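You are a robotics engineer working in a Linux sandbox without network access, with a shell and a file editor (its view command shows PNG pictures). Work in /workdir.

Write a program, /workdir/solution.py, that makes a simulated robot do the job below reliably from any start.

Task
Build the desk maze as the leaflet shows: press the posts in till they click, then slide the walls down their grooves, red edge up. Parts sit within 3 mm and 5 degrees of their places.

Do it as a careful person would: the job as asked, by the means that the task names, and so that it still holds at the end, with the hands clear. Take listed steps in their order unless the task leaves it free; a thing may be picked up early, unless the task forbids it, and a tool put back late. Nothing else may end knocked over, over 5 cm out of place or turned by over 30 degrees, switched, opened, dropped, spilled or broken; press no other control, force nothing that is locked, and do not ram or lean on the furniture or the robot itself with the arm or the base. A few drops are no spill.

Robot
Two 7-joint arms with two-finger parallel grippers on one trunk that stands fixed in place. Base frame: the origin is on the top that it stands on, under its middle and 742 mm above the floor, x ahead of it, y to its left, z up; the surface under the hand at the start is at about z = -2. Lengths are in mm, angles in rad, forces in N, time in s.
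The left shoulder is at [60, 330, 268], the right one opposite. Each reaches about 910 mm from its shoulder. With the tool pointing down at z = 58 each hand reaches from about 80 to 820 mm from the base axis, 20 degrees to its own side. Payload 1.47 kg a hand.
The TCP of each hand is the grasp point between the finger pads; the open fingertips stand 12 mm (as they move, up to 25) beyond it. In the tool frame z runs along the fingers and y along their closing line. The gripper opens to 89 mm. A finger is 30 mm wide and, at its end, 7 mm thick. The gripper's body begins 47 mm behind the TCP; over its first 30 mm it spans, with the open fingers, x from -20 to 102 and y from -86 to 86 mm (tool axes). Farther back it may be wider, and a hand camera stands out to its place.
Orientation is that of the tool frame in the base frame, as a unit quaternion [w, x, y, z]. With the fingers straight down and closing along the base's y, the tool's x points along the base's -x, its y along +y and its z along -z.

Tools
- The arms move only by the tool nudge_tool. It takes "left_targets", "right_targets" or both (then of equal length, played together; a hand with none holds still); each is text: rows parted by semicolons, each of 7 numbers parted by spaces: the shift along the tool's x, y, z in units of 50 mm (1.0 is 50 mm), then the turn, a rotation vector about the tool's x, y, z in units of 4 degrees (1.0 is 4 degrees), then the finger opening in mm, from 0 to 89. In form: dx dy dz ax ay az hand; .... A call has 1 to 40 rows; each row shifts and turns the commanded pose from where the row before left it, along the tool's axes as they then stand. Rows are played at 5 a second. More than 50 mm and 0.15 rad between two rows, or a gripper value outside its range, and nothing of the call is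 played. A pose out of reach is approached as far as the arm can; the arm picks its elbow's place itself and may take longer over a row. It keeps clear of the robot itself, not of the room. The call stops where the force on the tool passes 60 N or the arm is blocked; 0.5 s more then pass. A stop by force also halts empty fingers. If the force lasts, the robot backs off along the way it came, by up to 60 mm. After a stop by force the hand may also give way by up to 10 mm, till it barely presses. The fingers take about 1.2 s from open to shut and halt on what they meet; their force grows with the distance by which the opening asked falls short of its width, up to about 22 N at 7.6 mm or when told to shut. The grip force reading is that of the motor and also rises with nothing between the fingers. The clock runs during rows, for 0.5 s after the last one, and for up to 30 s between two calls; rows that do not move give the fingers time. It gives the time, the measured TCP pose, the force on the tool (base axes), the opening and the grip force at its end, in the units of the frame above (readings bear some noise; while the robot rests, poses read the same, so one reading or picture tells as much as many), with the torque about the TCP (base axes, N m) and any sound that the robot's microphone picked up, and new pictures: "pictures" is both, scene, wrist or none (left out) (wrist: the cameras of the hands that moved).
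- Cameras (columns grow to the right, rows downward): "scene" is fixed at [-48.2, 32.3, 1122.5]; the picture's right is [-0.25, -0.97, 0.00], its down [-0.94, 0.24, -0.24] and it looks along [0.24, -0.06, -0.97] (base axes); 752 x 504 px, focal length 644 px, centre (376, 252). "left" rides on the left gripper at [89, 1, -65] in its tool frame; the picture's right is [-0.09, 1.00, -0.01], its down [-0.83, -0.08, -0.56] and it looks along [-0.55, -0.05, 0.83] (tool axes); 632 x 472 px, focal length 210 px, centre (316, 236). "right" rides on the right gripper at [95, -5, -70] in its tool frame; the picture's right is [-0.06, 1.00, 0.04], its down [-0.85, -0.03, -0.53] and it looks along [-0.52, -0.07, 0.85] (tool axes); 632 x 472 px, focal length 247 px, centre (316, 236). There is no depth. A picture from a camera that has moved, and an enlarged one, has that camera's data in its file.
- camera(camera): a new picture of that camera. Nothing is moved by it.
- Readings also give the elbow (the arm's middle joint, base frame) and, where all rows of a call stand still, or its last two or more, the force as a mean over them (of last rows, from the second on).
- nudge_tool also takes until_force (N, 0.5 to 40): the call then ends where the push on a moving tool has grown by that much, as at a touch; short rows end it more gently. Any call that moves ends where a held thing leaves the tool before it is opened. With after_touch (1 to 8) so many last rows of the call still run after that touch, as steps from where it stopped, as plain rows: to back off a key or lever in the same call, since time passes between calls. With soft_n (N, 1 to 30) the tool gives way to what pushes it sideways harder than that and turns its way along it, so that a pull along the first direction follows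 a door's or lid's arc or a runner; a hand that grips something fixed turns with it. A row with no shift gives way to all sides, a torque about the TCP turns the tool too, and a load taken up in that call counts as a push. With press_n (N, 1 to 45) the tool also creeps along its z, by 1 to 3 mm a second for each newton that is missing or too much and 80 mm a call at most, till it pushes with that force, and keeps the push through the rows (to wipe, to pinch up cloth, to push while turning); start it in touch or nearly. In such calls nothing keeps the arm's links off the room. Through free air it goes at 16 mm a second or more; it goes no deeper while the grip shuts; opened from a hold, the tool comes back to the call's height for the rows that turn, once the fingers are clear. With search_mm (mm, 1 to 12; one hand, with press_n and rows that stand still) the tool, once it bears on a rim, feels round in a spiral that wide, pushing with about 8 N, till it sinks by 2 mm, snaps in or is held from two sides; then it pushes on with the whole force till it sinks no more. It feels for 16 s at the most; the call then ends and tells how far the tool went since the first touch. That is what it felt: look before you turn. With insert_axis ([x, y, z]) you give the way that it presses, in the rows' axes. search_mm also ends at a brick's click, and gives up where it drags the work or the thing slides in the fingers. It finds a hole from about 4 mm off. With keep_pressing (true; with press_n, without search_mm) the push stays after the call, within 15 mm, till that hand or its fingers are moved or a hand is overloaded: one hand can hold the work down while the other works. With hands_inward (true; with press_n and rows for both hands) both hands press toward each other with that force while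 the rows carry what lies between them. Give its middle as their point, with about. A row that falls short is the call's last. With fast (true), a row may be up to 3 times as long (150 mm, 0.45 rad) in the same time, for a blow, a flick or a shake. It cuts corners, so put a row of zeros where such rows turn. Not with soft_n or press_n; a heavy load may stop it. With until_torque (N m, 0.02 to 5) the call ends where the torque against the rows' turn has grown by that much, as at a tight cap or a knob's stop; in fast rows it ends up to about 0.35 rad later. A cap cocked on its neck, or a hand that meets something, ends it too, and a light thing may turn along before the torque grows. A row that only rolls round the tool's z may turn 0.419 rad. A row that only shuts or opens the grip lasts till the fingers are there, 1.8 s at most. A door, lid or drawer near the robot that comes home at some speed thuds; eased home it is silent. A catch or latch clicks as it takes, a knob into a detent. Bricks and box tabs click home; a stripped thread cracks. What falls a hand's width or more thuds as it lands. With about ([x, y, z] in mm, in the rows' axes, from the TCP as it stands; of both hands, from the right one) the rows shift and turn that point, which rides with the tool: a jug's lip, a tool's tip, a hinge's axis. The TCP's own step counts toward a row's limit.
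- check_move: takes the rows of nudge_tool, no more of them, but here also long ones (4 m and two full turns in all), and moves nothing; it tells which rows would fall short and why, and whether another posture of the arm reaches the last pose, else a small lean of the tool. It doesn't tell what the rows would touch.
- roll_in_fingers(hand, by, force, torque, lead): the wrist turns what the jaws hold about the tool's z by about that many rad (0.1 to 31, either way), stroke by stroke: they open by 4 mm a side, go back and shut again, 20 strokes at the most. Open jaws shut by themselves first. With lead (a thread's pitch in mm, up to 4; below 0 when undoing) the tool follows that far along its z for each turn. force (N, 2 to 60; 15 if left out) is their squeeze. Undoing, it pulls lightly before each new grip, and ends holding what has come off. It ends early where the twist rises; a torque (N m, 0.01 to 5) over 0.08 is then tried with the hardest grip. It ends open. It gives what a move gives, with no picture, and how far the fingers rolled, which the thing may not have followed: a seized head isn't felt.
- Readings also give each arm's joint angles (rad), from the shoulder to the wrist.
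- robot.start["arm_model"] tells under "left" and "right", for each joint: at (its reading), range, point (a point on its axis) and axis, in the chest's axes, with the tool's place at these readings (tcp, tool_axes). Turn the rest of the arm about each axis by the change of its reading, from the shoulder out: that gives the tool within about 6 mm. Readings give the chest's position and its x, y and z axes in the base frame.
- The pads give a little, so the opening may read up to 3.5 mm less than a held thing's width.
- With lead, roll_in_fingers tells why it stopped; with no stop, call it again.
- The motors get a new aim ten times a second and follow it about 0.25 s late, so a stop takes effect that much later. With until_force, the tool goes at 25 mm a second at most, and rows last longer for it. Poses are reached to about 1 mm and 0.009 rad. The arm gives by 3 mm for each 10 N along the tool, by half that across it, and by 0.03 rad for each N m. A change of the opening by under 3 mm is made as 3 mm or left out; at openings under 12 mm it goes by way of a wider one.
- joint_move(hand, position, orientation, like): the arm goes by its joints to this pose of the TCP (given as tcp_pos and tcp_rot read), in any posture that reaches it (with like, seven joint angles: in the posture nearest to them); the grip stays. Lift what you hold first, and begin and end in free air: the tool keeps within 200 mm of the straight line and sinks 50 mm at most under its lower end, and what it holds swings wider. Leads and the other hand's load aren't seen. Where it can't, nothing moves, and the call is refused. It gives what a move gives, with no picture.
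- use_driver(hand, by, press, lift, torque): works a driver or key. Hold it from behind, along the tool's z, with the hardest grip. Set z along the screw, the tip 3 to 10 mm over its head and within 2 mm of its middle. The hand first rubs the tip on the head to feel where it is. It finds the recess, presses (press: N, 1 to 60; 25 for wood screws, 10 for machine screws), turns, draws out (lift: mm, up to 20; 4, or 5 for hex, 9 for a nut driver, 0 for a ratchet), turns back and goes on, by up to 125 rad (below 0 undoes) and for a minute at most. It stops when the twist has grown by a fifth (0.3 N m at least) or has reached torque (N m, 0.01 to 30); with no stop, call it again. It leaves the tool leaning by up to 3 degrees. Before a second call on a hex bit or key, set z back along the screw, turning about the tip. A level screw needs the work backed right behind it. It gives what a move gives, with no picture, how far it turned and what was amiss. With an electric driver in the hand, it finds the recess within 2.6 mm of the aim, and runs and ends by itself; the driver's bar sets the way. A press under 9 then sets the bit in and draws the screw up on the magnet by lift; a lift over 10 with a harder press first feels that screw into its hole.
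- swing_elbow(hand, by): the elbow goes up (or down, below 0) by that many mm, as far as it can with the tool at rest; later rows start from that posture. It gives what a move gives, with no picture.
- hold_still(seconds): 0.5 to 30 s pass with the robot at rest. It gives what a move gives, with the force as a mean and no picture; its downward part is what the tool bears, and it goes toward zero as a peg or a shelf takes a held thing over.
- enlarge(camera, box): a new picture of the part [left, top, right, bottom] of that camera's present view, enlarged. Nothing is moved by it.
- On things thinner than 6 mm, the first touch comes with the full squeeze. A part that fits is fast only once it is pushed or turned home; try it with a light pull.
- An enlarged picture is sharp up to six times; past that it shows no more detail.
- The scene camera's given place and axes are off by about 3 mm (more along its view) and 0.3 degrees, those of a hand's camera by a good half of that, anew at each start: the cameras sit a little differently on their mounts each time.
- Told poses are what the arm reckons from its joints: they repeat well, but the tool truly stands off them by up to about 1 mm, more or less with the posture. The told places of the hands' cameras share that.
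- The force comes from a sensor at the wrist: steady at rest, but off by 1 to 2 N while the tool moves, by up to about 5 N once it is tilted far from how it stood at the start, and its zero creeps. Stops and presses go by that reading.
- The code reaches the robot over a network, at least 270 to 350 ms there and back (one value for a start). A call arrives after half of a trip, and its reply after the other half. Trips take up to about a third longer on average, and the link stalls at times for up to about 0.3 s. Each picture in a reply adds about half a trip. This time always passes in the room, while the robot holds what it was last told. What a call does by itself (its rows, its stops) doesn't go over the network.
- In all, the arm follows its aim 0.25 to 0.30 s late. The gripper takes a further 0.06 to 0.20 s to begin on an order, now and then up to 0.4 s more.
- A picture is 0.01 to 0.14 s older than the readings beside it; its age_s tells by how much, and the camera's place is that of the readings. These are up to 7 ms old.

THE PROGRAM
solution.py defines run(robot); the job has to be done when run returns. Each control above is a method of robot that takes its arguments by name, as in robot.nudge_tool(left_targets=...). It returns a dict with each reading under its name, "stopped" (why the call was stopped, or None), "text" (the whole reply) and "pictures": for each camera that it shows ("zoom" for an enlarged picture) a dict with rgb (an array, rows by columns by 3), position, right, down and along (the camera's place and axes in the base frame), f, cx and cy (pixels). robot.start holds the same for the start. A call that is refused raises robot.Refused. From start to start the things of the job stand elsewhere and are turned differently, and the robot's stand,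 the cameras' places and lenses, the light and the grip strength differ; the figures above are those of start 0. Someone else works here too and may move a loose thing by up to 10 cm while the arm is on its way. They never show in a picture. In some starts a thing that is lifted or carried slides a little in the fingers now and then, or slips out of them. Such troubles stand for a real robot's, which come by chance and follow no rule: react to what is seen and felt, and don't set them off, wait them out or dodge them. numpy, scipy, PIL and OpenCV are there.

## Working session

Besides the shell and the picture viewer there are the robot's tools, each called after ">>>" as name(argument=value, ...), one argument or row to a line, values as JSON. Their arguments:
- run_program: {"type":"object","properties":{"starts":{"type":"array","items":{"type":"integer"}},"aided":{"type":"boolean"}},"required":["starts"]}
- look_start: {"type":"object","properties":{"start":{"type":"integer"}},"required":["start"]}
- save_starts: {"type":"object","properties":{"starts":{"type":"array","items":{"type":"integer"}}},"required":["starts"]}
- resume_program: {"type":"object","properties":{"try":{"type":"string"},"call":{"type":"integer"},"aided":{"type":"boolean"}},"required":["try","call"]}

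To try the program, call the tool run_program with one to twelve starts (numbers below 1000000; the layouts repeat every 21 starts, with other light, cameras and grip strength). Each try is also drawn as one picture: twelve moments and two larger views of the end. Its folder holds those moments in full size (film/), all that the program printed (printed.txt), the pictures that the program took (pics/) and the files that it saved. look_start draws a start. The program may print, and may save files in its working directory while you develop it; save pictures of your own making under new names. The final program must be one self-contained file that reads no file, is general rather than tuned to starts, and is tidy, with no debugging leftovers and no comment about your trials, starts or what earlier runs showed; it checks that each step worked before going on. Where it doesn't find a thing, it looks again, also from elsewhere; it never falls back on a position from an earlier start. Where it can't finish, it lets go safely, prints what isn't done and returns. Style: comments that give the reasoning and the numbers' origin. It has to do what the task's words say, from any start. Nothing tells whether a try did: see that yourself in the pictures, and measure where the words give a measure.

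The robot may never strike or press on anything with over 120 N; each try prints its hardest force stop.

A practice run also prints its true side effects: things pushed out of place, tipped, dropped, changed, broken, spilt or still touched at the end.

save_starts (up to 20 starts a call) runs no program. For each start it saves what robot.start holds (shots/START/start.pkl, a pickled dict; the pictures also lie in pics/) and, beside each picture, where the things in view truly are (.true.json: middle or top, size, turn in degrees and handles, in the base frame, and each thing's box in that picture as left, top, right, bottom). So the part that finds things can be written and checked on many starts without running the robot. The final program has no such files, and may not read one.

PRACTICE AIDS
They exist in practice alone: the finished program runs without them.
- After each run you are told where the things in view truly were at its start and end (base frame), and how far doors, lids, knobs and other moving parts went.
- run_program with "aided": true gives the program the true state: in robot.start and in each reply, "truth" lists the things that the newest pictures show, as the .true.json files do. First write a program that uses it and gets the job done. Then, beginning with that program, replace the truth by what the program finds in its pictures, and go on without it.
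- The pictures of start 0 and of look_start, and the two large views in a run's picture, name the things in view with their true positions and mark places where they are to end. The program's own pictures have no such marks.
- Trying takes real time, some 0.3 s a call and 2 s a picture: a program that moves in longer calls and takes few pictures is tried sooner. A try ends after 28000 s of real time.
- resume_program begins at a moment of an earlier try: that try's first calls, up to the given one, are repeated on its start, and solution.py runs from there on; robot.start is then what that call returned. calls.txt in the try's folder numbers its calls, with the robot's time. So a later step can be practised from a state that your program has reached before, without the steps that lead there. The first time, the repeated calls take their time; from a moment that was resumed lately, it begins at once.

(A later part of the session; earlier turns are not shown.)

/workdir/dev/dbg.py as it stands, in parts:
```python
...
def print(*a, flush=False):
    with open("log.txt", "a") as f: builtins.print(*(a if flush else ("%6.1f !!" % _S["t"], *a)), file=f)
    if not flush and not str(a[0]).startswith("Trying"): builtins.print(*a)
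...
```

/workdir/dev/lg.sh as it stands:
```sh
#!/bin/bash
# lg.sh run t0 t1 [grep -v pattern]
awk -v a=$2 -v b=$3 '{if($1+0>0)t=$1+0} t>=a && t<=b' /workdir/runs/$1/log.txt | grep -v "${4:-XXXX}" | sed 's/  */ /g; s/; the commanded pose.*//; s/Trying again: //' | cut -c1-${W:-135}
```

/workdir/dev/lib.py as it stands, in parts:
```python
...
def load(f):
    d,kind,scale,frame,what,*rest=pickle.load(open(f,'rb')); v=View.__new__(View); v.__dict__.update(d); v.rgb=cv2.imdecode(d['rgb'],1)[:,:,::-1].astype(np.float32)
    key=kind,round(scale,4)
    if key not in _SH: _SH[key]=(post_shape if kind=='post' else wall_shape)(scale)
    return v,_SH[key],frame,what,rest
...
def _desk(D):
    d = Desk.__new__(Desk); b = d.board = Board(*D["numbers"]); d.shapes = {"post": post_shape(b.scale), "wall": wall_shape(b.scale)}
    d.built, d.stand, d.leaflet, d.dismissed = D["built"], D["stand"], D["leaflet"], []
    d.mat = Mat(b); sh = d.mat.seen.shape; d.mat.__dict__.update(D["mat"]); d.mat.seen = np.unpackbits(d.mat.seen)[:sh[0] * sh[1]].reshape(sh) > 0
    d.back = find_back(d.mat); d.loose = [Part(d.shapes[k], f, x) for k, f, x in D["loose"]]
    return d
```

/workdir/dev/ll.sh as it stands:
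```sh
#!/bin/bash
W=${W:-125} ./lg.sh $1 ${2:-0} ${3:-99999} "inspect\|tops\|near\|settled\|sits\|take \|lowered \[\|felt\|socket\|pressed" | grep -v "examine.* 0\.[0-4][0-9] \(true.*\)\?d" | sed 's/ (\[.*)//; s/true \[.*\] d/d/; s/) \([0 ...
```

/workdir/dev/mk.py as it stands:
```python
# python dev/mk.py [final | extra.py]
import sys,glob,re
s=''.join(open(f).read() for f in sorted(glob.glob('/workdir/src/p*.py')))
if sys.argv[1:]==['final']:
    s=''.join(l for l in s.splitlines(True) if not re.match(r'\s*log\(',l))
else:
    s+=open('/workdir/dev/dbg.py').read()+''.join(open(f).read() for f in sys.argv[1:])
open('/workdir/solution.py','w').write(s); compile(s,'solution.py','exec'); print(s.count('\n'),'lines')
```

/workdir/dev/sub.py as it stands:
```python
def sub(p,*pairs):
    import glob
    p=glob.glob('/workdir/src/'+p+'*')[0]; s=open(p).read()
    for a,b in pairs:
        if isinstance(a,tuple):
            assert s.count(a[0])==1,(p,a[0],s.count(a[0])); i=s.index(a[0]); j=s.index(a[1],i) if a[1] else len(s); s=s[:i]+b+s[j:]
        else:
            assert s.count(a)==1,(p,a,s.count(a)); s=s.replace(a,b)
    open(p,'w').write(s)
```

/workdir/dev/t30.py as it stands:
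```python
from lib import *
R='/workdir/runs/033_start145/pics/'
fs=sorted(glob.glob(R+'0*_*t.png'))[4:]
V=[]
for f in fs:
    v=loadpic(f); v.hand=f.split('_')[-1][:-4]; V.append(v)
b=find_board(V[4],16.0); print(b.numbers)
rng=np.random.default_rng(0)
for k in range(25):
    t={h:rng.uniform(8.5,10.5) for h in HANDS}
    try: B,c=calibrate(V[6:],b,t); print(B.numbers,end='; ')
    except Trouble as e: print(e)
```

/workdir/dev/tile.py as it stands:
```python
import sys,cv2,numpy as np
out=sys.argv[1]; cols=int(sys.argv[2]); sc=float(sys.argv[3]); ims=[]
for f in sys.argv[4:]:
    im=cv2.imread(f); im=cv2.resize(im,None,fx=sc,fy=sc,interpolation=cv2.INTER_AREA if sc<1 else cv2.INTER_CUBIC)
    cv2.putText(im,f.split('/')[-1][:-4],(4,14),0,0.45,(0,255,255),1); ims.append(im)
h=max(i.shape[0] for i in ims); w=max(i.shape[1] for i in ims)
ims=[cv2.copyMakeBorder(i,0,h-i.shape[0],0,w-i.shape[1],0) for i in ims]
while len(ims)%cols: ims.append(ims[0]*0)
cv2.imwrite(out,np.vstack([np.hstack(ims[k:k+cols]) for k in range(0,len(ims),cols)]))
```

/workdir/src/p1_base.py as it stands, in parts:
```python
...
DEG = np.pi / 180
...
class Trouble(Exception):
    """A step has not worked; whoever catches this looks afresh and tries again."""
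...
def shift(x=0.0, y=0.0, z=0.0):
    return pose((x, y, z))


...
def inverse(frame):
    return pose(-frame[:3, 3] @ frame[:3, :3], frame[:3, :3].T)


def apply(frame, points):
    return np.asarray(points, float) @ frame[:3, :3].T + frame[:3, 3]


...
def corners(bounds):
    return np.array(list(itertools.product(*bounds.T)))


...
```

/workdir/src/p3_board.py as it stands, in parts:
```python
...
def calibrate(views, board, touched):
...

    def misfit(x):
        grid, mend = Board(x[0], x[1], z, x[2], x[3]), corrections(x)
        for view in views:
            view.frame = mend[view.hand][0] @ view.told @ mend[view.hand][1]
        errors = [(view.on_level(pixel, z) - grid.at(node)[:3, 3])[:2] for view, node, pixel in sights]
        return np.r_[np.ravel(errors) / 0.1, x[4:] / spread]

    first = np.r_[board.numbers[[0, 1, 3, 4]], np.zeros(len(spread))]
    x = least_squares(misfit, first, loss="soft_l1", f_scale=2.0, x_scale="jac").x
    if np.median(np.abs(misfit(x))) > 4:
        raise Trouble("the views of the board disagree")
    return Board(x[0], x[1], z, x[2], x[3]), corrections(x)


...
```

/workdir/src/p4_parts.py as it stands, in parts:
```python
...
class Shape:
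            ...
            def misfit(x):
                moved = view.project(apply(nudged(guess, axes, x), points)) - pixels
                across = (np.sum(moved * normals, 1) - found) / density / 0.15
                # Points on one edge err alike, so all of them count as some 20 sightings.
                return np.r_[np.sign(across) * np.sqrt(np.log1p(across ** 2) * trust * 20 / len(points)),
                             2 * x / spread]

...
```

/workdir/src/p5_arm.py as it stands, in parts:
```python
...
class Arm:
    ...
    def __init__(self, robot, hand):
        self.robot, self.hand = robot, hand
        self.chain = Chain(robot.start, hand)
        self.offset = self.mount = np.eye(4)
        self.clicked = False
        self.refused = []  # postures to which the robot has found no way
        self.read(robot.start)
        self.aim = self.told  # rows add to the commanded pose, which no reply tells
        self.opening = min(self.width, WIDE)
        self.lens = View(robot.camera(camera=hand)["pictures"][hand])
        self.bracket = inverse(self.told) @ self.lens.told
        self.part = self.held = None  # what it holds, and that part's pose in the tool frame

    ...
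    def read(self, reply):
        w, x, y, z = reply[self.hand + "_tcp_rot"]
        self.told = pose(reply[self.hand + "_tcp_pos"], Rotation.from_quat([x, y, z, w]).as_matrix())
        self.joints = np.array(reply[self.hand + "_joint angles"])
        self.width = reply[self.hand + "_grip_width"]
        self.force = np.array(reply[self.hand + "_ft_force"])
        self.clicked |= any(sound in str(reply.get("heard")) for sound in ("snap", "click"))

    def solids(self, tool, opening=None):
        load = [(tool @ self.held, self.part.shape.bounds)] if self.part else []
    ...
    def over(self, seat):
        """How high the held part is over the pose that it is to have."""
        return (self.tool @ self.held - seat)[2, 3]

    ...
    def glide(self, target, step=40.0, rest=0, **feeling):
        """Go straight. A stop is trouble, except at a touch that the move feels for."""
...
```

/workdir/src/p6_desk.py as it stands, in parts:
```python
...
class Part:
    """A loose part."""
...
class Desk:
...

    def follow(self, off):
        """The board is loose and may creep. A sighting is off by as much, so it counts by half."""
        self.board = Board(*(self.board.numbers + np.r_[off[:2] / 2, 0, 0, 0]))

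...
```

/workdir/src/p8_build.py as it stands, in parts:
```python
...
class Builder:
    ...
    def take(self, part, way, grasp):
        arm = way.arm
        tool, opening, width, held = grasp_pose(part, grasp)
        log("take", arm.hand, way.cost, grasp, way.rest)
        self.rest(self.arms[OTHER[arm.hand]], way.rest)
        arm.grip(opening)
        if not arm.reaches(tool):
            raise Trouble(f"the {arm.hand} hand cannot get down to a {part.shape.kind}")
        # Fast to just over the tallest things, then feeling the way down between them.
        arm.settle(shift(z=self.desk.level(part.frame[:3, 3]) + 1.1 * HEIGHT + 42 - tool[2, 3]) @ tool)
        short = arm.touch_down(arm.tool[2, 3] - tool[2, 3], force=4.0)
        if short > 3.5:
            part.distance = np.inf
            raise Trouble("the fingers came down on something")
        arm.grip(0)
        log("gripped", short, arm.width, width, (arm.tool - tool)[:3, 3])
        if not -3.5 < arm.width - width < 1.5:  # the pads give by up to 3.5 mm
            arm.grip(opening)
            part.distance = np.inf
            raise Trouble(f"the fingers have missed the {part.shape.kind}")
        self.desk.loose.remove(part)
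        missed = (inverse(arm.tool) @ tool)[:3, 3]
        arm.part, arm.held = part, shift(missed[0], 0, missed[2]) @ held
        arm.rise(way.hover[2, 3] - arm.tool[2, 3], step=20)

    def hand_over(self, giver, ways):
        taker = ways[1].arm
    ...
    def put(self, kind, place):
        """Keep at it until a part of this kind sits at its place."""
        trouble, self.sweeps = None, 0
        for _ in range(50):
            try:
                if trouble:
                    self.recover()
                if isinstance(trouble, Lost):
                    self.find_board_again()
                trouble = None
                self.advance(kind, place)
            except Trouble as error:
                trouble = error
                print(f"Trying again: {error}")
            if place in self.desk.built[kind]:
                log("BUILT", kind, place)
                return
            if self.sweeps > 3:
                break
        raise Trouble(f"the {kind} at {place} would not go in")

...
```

View /workdir/view/a.png

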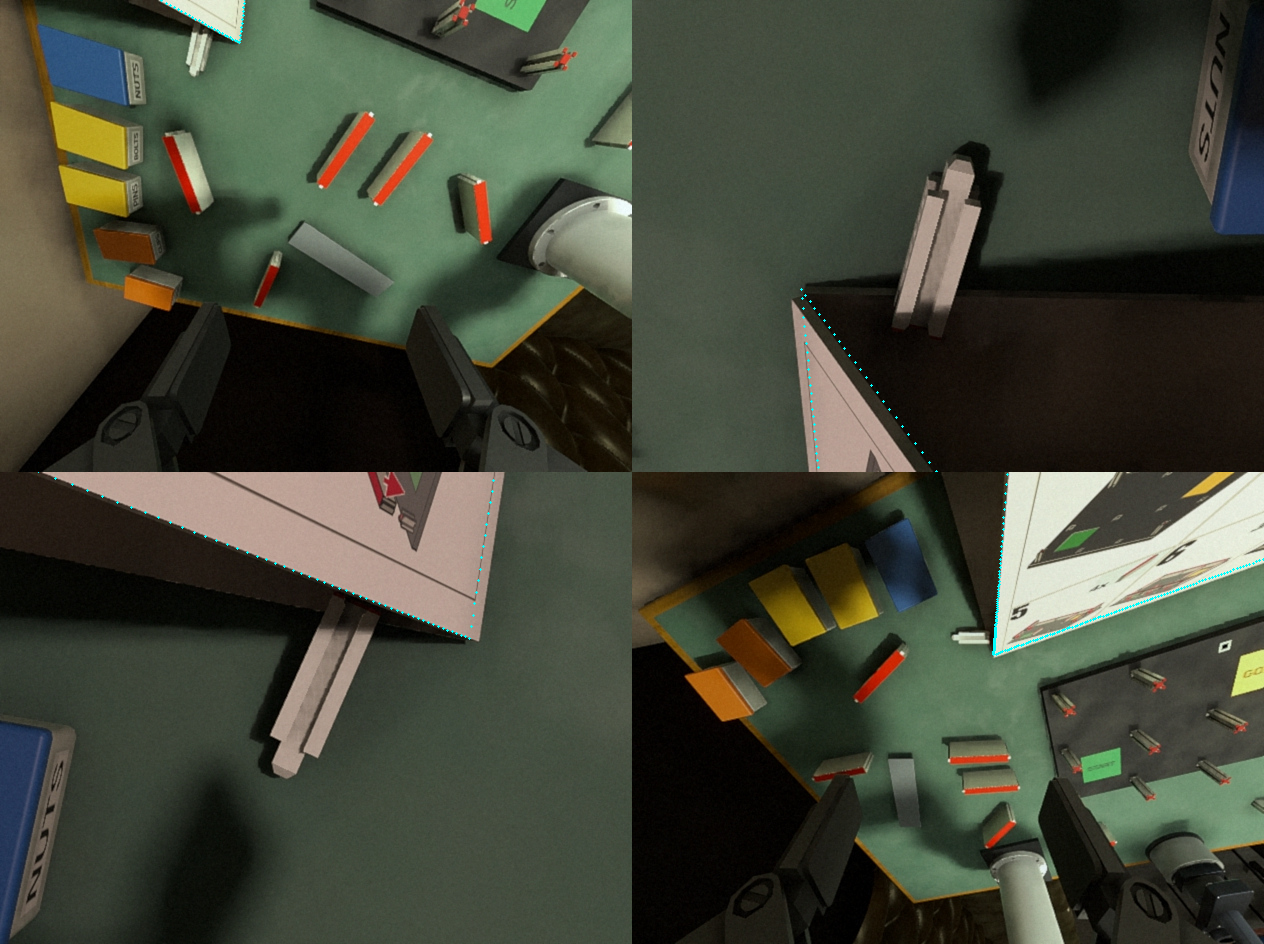

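```bash
cd /workdir/dev; cp -r ../src ../src_bak5; cat > ed.py <<'E'
from sub import sub
sub('p3',('''    first = np.r_[board.numbers[[0, 1, 3, 4]], np.zeros(len(spread))]
    x = least_squares(misfit, first, loss="soft_l1", f_scale=2.0, x_scale="jac").x
    if np.median(np.abs(misfit(x))) > 4:
''','''    # The search goes out from the first estimate in small steps; far off lie mirror images that fit as well.
    first, steps = np.r_[board.numbers[[0, 1, 3, 4]], 0 * spread], np.r_[2.0, 2.0, 0.5 * DEG, 0.01, spread]
    x = first + steps * least_squares(lambda k: misfit(first + steps * k), 0 * steps, loss="soft_l1", f_scale=2.0).x
    if np.median(np.abs(misfit(x))) > 4 or abs(x[3] / board.scale - 1) > 0.1:
'''))
sub('p5',('''        self.refused = []  # postures to which the robot has found no way
''','''        self.knocks = 0  # how often it has run into something
        self.refused = []  # postures to which the robot has found no way
'''),('''        self.clicked |= any(sound in str(reply.get("heard")) for sound in ("snap", "click"))
''','''        self.clicked |= any(sound in str(reply.get("heard")) for sound in ("snap", "click"))
        self.knocks += f"({self.hand} hand): the force on the tool passed its limit" in str(reply.get("stopped"))
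'''))
sub('p6',('''    def follow(self, off):
''','''    def way_out(self, part):
        """The shift that draws a part from under the leaflet's side; lifted there, it would tip the leaflet over."""
        sheet, (left, right) = self.leaflet[0], self.leaflet[1][:, 0] + (-12, 12)
        x, _, z = apply(inverse(sheet) @ part.frame, corners(part.shape.bounds)).T
        under = x[(z < -6) & (left < x) & (x < right)]
        return sheet[:3, 0] * min(left - under.max(initial=left), right - under.min(initial=right), key=abs)

    def follow(self, off):
'''))
sub('p8',('''        arm.part, arm.held = part, shift(missed[0], 0, missed[2]) @ held
''','''        arm.part, arm.held = part, shift(missed[0], 0, missed[2]) @ held
        if (aside := self.desk.way_out(part)).any():
            arm.glide(shift(*aside[:2], 3) @ arm.offset @ arm.aim, step=5.0)
'''),('''            if self.sweeps > 3:
                break
''','''            if sum(arm.knocks for arm in self.arms.values()) > 1:
                raise Trouble("something that was not there before is in the hands' way")
            if self.sweeps > 3:
                break
'''))
E
python ed.py; grep "passed its limit" ../runs/033_start144/log.txt | cut -c1-250; python t30.py; W=190 ./lg.sh 033_start141 755 1000 | grep -v "inspect\|tops\|near\|settled" | head -70; W=170 ./lg.sh 033_start139 445 530 | head -40
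```

```text
1488.1   .. [262.7, 6.9, 143.2] stopped (left hand): the force on the tool passed its limit at 73 N (the readings are from after the stop); the commanded pose is  heard=None F=[12.5, 1.9, -2.3] w=17.2
1488.1 !! Trying again: stopped (left hand): the force on the tool passed its limit at 73 N (the readings are from after the stop); the commanded pose is now the measured one
1491.2   .. [258.4, -8.3, 155.5] stopped (left hand): the force on the tool passed its limit at 72 N (the readings are from after the stop); the commanded pose is  heard=None F=[11.3, 0.2, -1.7] w=17.5
1491.2 !! Trying again: stopped (left hand): the force on the tool passed its limit at 72 N (the readings are from after the stop); the commanded pose is now the measured one
1494.2   .. [241.9, -18.9, 162.7] stopped (left hand): the force on the tool passed its limit at 81 N (the readings are from after the stop); the commanded pose is  heard=None F=[-1.6, 1.8, -0.2] w=27.5
1494.2 !! Trying again: stopped (left hand): the force on the tool passed its limit at 81 N (the readings are from after the stop); the commanded pose is now the measured one
[319.05  54.12  16.    -1.46   1.07]
[320.93  58.24   9.41  -1.47   1.08]; [320.92  58.24   8.56  -1.47   1.08]; [320.93  58.24  10.23  -1.47   1.08]; [320.93  58.24   9.84  -1.47   1.08]; [320.93  58.24   9.98  -1.47   1.08]; [320.93  58.23   9.32  -1.47   1.08]; [320.93  58.23   9.39  -1.47   1.08]; [320.93  58.24   9.41  -1.47   1.08]; [320.93  58.24   9.9   -1.47   1.08]; [320.93  58.24   9.22  -1.47   1.08]; [320.92  58.24   8.65  -1.47   1.08]; [320.93  58.24   9.82  -1.47   1.08]; [320.93  58.24   9.5   -1.47   1.08]; [320.93  58.24  10.48  -1.47   1.08]; [320.93  58.24   9.84  -1.47   1.08]; [320.93  58.24   9.58  -1.47   1.08]; [320.93  58.24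   9.36  -1.47   1.08]; [320.93  58.24   9.34  -1.47   1.08]; [320.93  58.24   9.88  -1.47   1.08]; [320.93  58.24   9.79  -1.47   1.08]; [320.93  58.24   9.39  -1.47   1.08]; [320.93  58.24   9.43  -1.47   1.08]; [320.93  58.24   9.78  -1.47   1.08]; [320.93  58.24   9.35  -1.47   1.08]; [320.93  58.24   9.42  -1.47   1.08];  763.0 examine post [352.4 -215.4 0.92] [1.05 -1.72 -3.36] [-0.48 0.88 -0.00] 0.89 d054
 763.0 take right 2.19 (False,0,0.00,0.00,-19,6.00) 0 
 778.4 !! the fingers came down on something
 780.7 fetch post [352.4 -215.4 0.92] left 4.33 (False,1,0.00,0.00,-19,6.00) 0 [1.05 0.58 -0.00 1.51 0.00 1.05 -1.48] 
 788.6 examine post [350.9 -215.9 0.40] [-1.46 -0.55 -0.52] [-0.48 0.88 0.01] 0.86 d055
 788.6 take left 4.33 (False,1,0.00,0.00,-19,6.00) 0 
 804.1 !! the fingers came down on something
 806.4 fetch post [350.9 -215.9 0.40] right 5.88 (False,0,0.00,0.00,-15,3.00) 0 [0.38 -0.34 0.00 2.68 -0.00 0.80 -0.23] 
 816.3 examine post [352.1 -214.5 0.76] [1.14 1.45 0.36] [-0.48 0.88 -0.00] 0.89 d056
 816.3 take right 5.88 (False,0,0.00,0.00,-15,3.00) 0 
 831.2 !! the fingers came down on something
 833.6 fetch post [352.1 -214.5 0.76] left 7.49 (False,1,0.14,0.00,-19,6.00) 0 [0.99 0.58 0.00 1.53 0.16 1.03 -1.61] 
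 844.8 examine post [350.5 -215.2 0.20] [-1.56 -0.76 -0.55] [-0.48 0.88 0.01] 0.83 d057
 844.8 take left 7.49 (False,1,0.14,0.00,-19,6.00) 0 
 861.0 !! the fingers came down on something
 863.3 fetch post [350.5 -215.2 0.20] right 8.59 (False,0,0.00,0.00,-19,3.00) 0 [0.39 -0.33 0.00 2.67 -0.00 0.80 -0.22] 
 874.5 examine post [351.8 -215.1 0.72] [1.29 0.15 0.52] [-0.47 0.88 -0.00] 0.86 d058
 874.5 take right 8.59 (False,0,0.00,0.00,-19,3.00) 0 
 891.2 !! the fingers came down on something
 893.5 fetch post [351.8 -215.1 0.72] right 10.16 (False,0,-0.14,0.00,-15,6.00) 0 [0.40 -0.22 0.00 2.54 -0.03 0.95 -0.17] 
 901.7 examine post [351.9 -214.6 0.83] [0.13 0.48 0.11] [-0.49 0.87 -0.00] 0.87 d059
 901.7 take right 10.00 (False,0,-0.14,-0.21,-15,6.00) 0 
 918.8 !! the fingers came down on something
 921.1 fetch post [351.9 -214.6 0.83] left 11.00 (False,1,0.26,0.00,-15,3.00) 0 [0.95 0.59 0.01 1.52 0.30 1.06 -1.74] 
 933.8 examine post [350.1 -214.6 0.38] [-1.77 0.03 -0.45] [-0.48 0.88 0.01] 0.85 d060
 933.8 take left 11.00 (False,1,0.26,0.00,-15,3.00) 0 
 954.3 gripped 1.60 11.90 11.46 [-0.73 -0.75 2.24] 
 959.5 SLID post [4.55 0.69 1.19] [-0.01 -4.82 0.19] 0.69 d062
 970.3 taken 11.90 [-0.25 -0.75 0.11] [0.21 -0.02 -0.08] 
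 987.9 felt -0.40 
 987.9 socket (2,2) right [-0.01 0.81 0.00] 
 996.3 lowered [0.09 -0.33 1.04] [1.00 -0.50 0.40] 
 998.2 pressed 18.00 False [1.04 1.23 0.95] [-1.30 -3.30 12.9] 
 447.8 examine post [282.4 241.8 -1.86] [0.92 0.48 0.03] [-1.00 -0.01 -0.00] 0.85 d022
 447.8 take right 1.23 (False,1,0.00,0.00,-15,6.00) 0 
 461.1 gripped 0.04 0.00 12.86 [-0.29 -0.29 0.12] 
 462.8 !! the fingers have missed the post
 465.2 fetch post [342.2 237.2 -1.89] left 1.54 (False,0,0.00,0.00,-15,6.00) 0 [0.36 -0.42 0.00 2.75 0.00 0.82 -0.87] 
 473.9 examine post [343.5 230.7 7.44] [1.28 -6.50 9.33] [-0.93 -0.04 0.36] 0.47 d023
 473.9 !! there is no post where one was seen
 481.4 search post [342.2 237.2 -8.32] 3 4 ([340.2 237.2],[239.8 63.8],[441.1 454.6],[366.7 233.1],[337.8 56.7],[317.2 57.9],[136.8 269.7],[374.8 263.7],[413.5 284.0],[20
 481.4 examine post [241.4 66.7 -1.89] [1.62 2.91 -10.7] [-1.00 0.00 0.00] 0.36 d025
 481.4 fetch post [282.4 241.8 -1.86] left 2.43 (False,0,-0.14,0.00,-19,6.00) 0 [0.58 -0.73 0.00 2.94 -0.17 0.95 -1.37] 
 494.1 examine post [276.1 225.9 -1.90] [-6.31 -15.9 -0.04] [-1.00 -0.00 0.00] 0.05 d026
 494.1 !! there is no post where one was seen
 503.0 search post [282.4 241.8 -8.32] 3 3 ([339.4 239.8],[200.9 78.9],[372.0 252.0],[387.2 47.7],[119.4 274.4],[475.8 290.7],[120.3 286.4],[130.3 372.8],[259.9 65.8]) d0
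 503.0 examine post [406.4 66.1 15.3] [19.2 18.4 6.42] [-1.00 -0.00 -0.00] 0.38 d028
 503.0 fetch post [446.0 100.8 -1.89] left 2.63 (False,0,0.14,0.00,-19,6.00) 0 [0.54 0.03 0.00 2.35 -0.00 0.62 0.01] 
 515.4 examine post [438.4 105.1 -1.83] [0.62 0.22 0.06] [-1.00 0.00 0.00] 0.80 d029
 515.4 take left 2.22 (False,0,0.14,0.00,-19,6.00) 0 
 529.5 gripped -0.17 12.70 12.86 [-0.27 0.29 -0.10] 
```

```bash
cd /workdir/dev; R=../runs/033_start141; S=../runs/033_start139; python tile.py ../view/a.png 3 0.7 $R/d054.jpg $R/d055.jpg $R/d060.jpg $S/d023.jpg $S/d024.jpg $S/d027.jpg; W=170 ./lg.sh 033_start139 1160 1200;  W=150 ./ll.sh 033_start139 530 800
```

```text
1162.4 inspect wall [0.46 -0.55 -0.44] [0.02 -0.30 -0.04] 0.64 d070
1162.4 SLID wall [0.99 -0.49 -1.97] [0.00 -1.01 -0.08] 0.84 d071
1162.4 tops ((0,0),(1,0)) right [-0.53 -0.13 0.00] [-0.66 -0.52 0.00] 
1167.7 inspect wall [0.24 0.10 0.24] [-0.01 0.21 -0.00] 0.57 d072
1167.7 SLID wall [1.47 0.07 0.14] [-0.00 1.27 0.04] 0.72 d073
1167.7 near True [-0.44 0.16 0.00] 
1170.0 settled [-0.25 0.26 40.3] [0.10 -0.16 -0.09] 
1171.5 lowered [0.19 0.22 39.7] [0.30 -1.30 -0.20] 
1174.5 lowered again 0 [0.08 0.31 39.8] [0.20 -1.30 -0.20] 
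1177.5 lowered again 0.80 [0.32 -0.17 39.8] [-0.30 -1.70 -0.10] 
1180.5 lowered again -0.80 [-0.40 0.06 39.7] [0.00 -1.60 -0.10] 
1180.5 !! the wall does not go down
1186.6 inspect wall [-0.08 -0.34 -0.12] [-0.02 -0.32 0.03] 0.68 d074
1186.6 SLID wall [-1.48 -0.33 0.11] [-0.02 -1.42 -0.04] 0.79 d075
1186.6 tops ((0,0),(1,0)) right [0.22 -0.02 0.00] [0.08 -0.02 0.00] 
1191.7 inspect wall [0.13 0.63 0.27] [-0.01 0.87 -0.02] 0.70 d076
1191.7 near True [-0.06 -0.26 0.00] 
1194.0 settled [-0.39 0.48 39.9] [-0.08 0.22 -0.13] 
1196.9 lowered [0.55 0.09 20.4] [1.00 0.70 -1.70] 
 546.1 taken 12.70 [0.25 0.18 0.56] [-0.17 0.04 0.03] 
 576.3 BUILT post (3,1) 
 576.3 fetch post [529.9 -382.7 -1.89] right 7.23 (False,1,0.00,0.42,-12,3.00) 0
 588.5 examine post [527.9 -380.6 -1.88] [2.12 -1.93 0.01] [-1.00 -0.00 -0.00] 0.80 d033
 603.4 gripped -0.37 12.70 12.86 [-0.74 -0.15 -0.19] 
 619.8 taken 12.70 [0.04 0.22 0.11] [-0.16 0.03 -0.06] 
 651.7 BUILT post (1,2) 
 651.7 fetch post [209.1 221.5 -1.89] left 4.08 (False,0,0.26,0.00,-19,6.00) 0
 665.4 examine post [210.3 220.2 -1.85] [1.23 -1.29 0.04] [-1.00 0.00 0.00] 0.81 d037
 681.8 gripped -0.01 12.70 12.86 [0.08 -0.12 0.66] 
 697.7 taken 12.70 [-0.01 -0.24 -0.10] [0.16 0.07 0.12] 
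 724.5 BUILT post (2,2) 
 724.5 fetch wall [298.3 -352.6 11.0] right 0.48 (False,0,0.00,0.00,0,6.00) 0
 731.4 examine wall [298.6 -352.0 11.1] [0.39 0.04 0.09] [0.00 0.00 1.00] 0.89 d041
 743.7 gripped 0.35 12.70 12.86 [0.72 0.23 0.73] 
 765.2 BUILT wall ((1,0),(1,1)) 
 765.2 fetch wall [165.9 93.3 11.0] left 0.52 (False,0,0.00,0.00,0,6.00) 0
 774.1 examine wall [165.6 93.1 11.1] [-0.24 -0.21 0.08] [0.00 0.00 1.00] 0.93 d044
 786.4 gripped -0.05 12.70 12.86 [-0.10 -0.15 0.33] 
```

View /workdir/view/a.png

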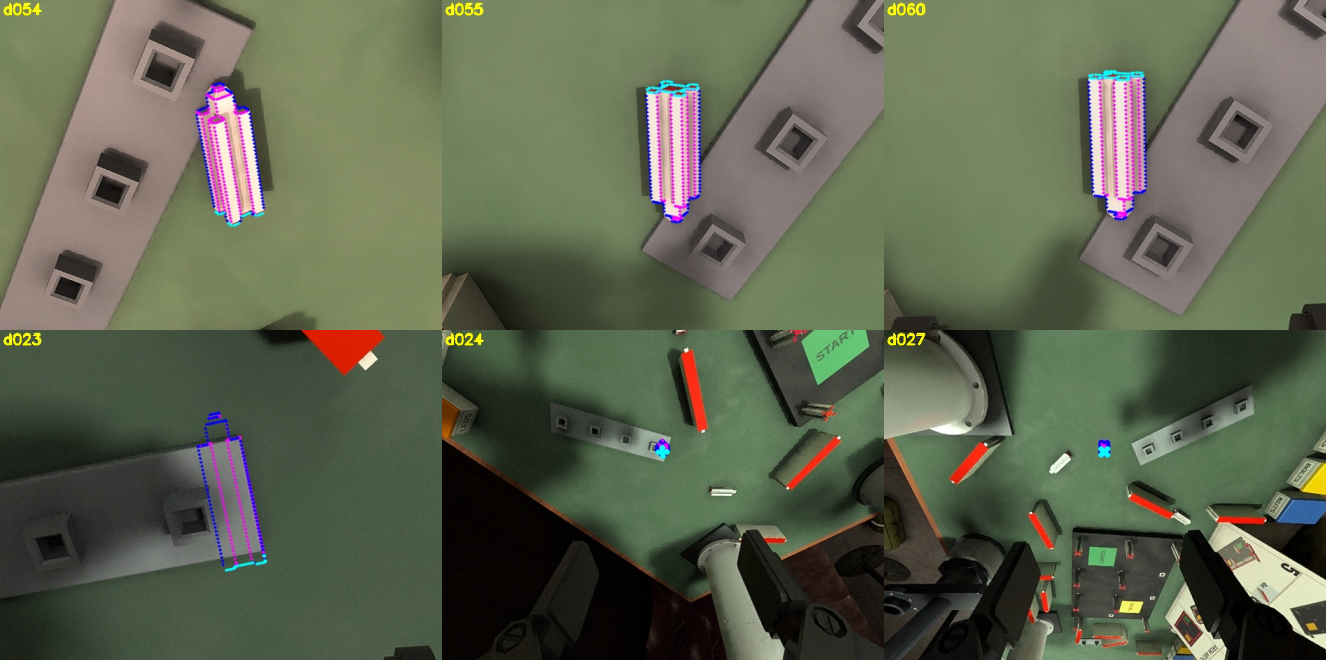

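```bash
cd /workdir/dev; cat > ed.py <<'E'
from sub import sub
sub('p6',('''        self.setbacks = 0  # while in a hand
''','''        self.bumps = 0  # of the fingers on something beside it
        self.setbacks = 0  # while in a hand
'''))
sub('p7',('''/ 2 + 3 * clutter
''','''/ 2 + (3 + 6 * part.bumps) * clutter
'''))
sub('p8',('''        if short > 3.5:
            part.distance = np.inf
''','''        if short > 3.5:
            part.distance, part.bumps = np.inf, min(part.bumps + 1, 2)
'''))
E
python ed.py; python mk.py; cat > t33.py <<'E'
from lib import *
from lib import _desk
R='/workdir/runs/033_start144/'
d=_desk(load(R+'d051.pkl')[4][0])
print(d.way_out(Part(d.shapes['post'],load(R+'d064.pkl')[2])),[d.way_out(p).any() for p in d.loose])
E
python t33.py
```

```text
2206 lines
[ 0.31 13.63 -0.  ] [np.False_, np.False_, np.False_, np.False_, np.False_, np.False_, np.False_, np.False_, np.False_, np.False_, np.False_, np.False_]
```

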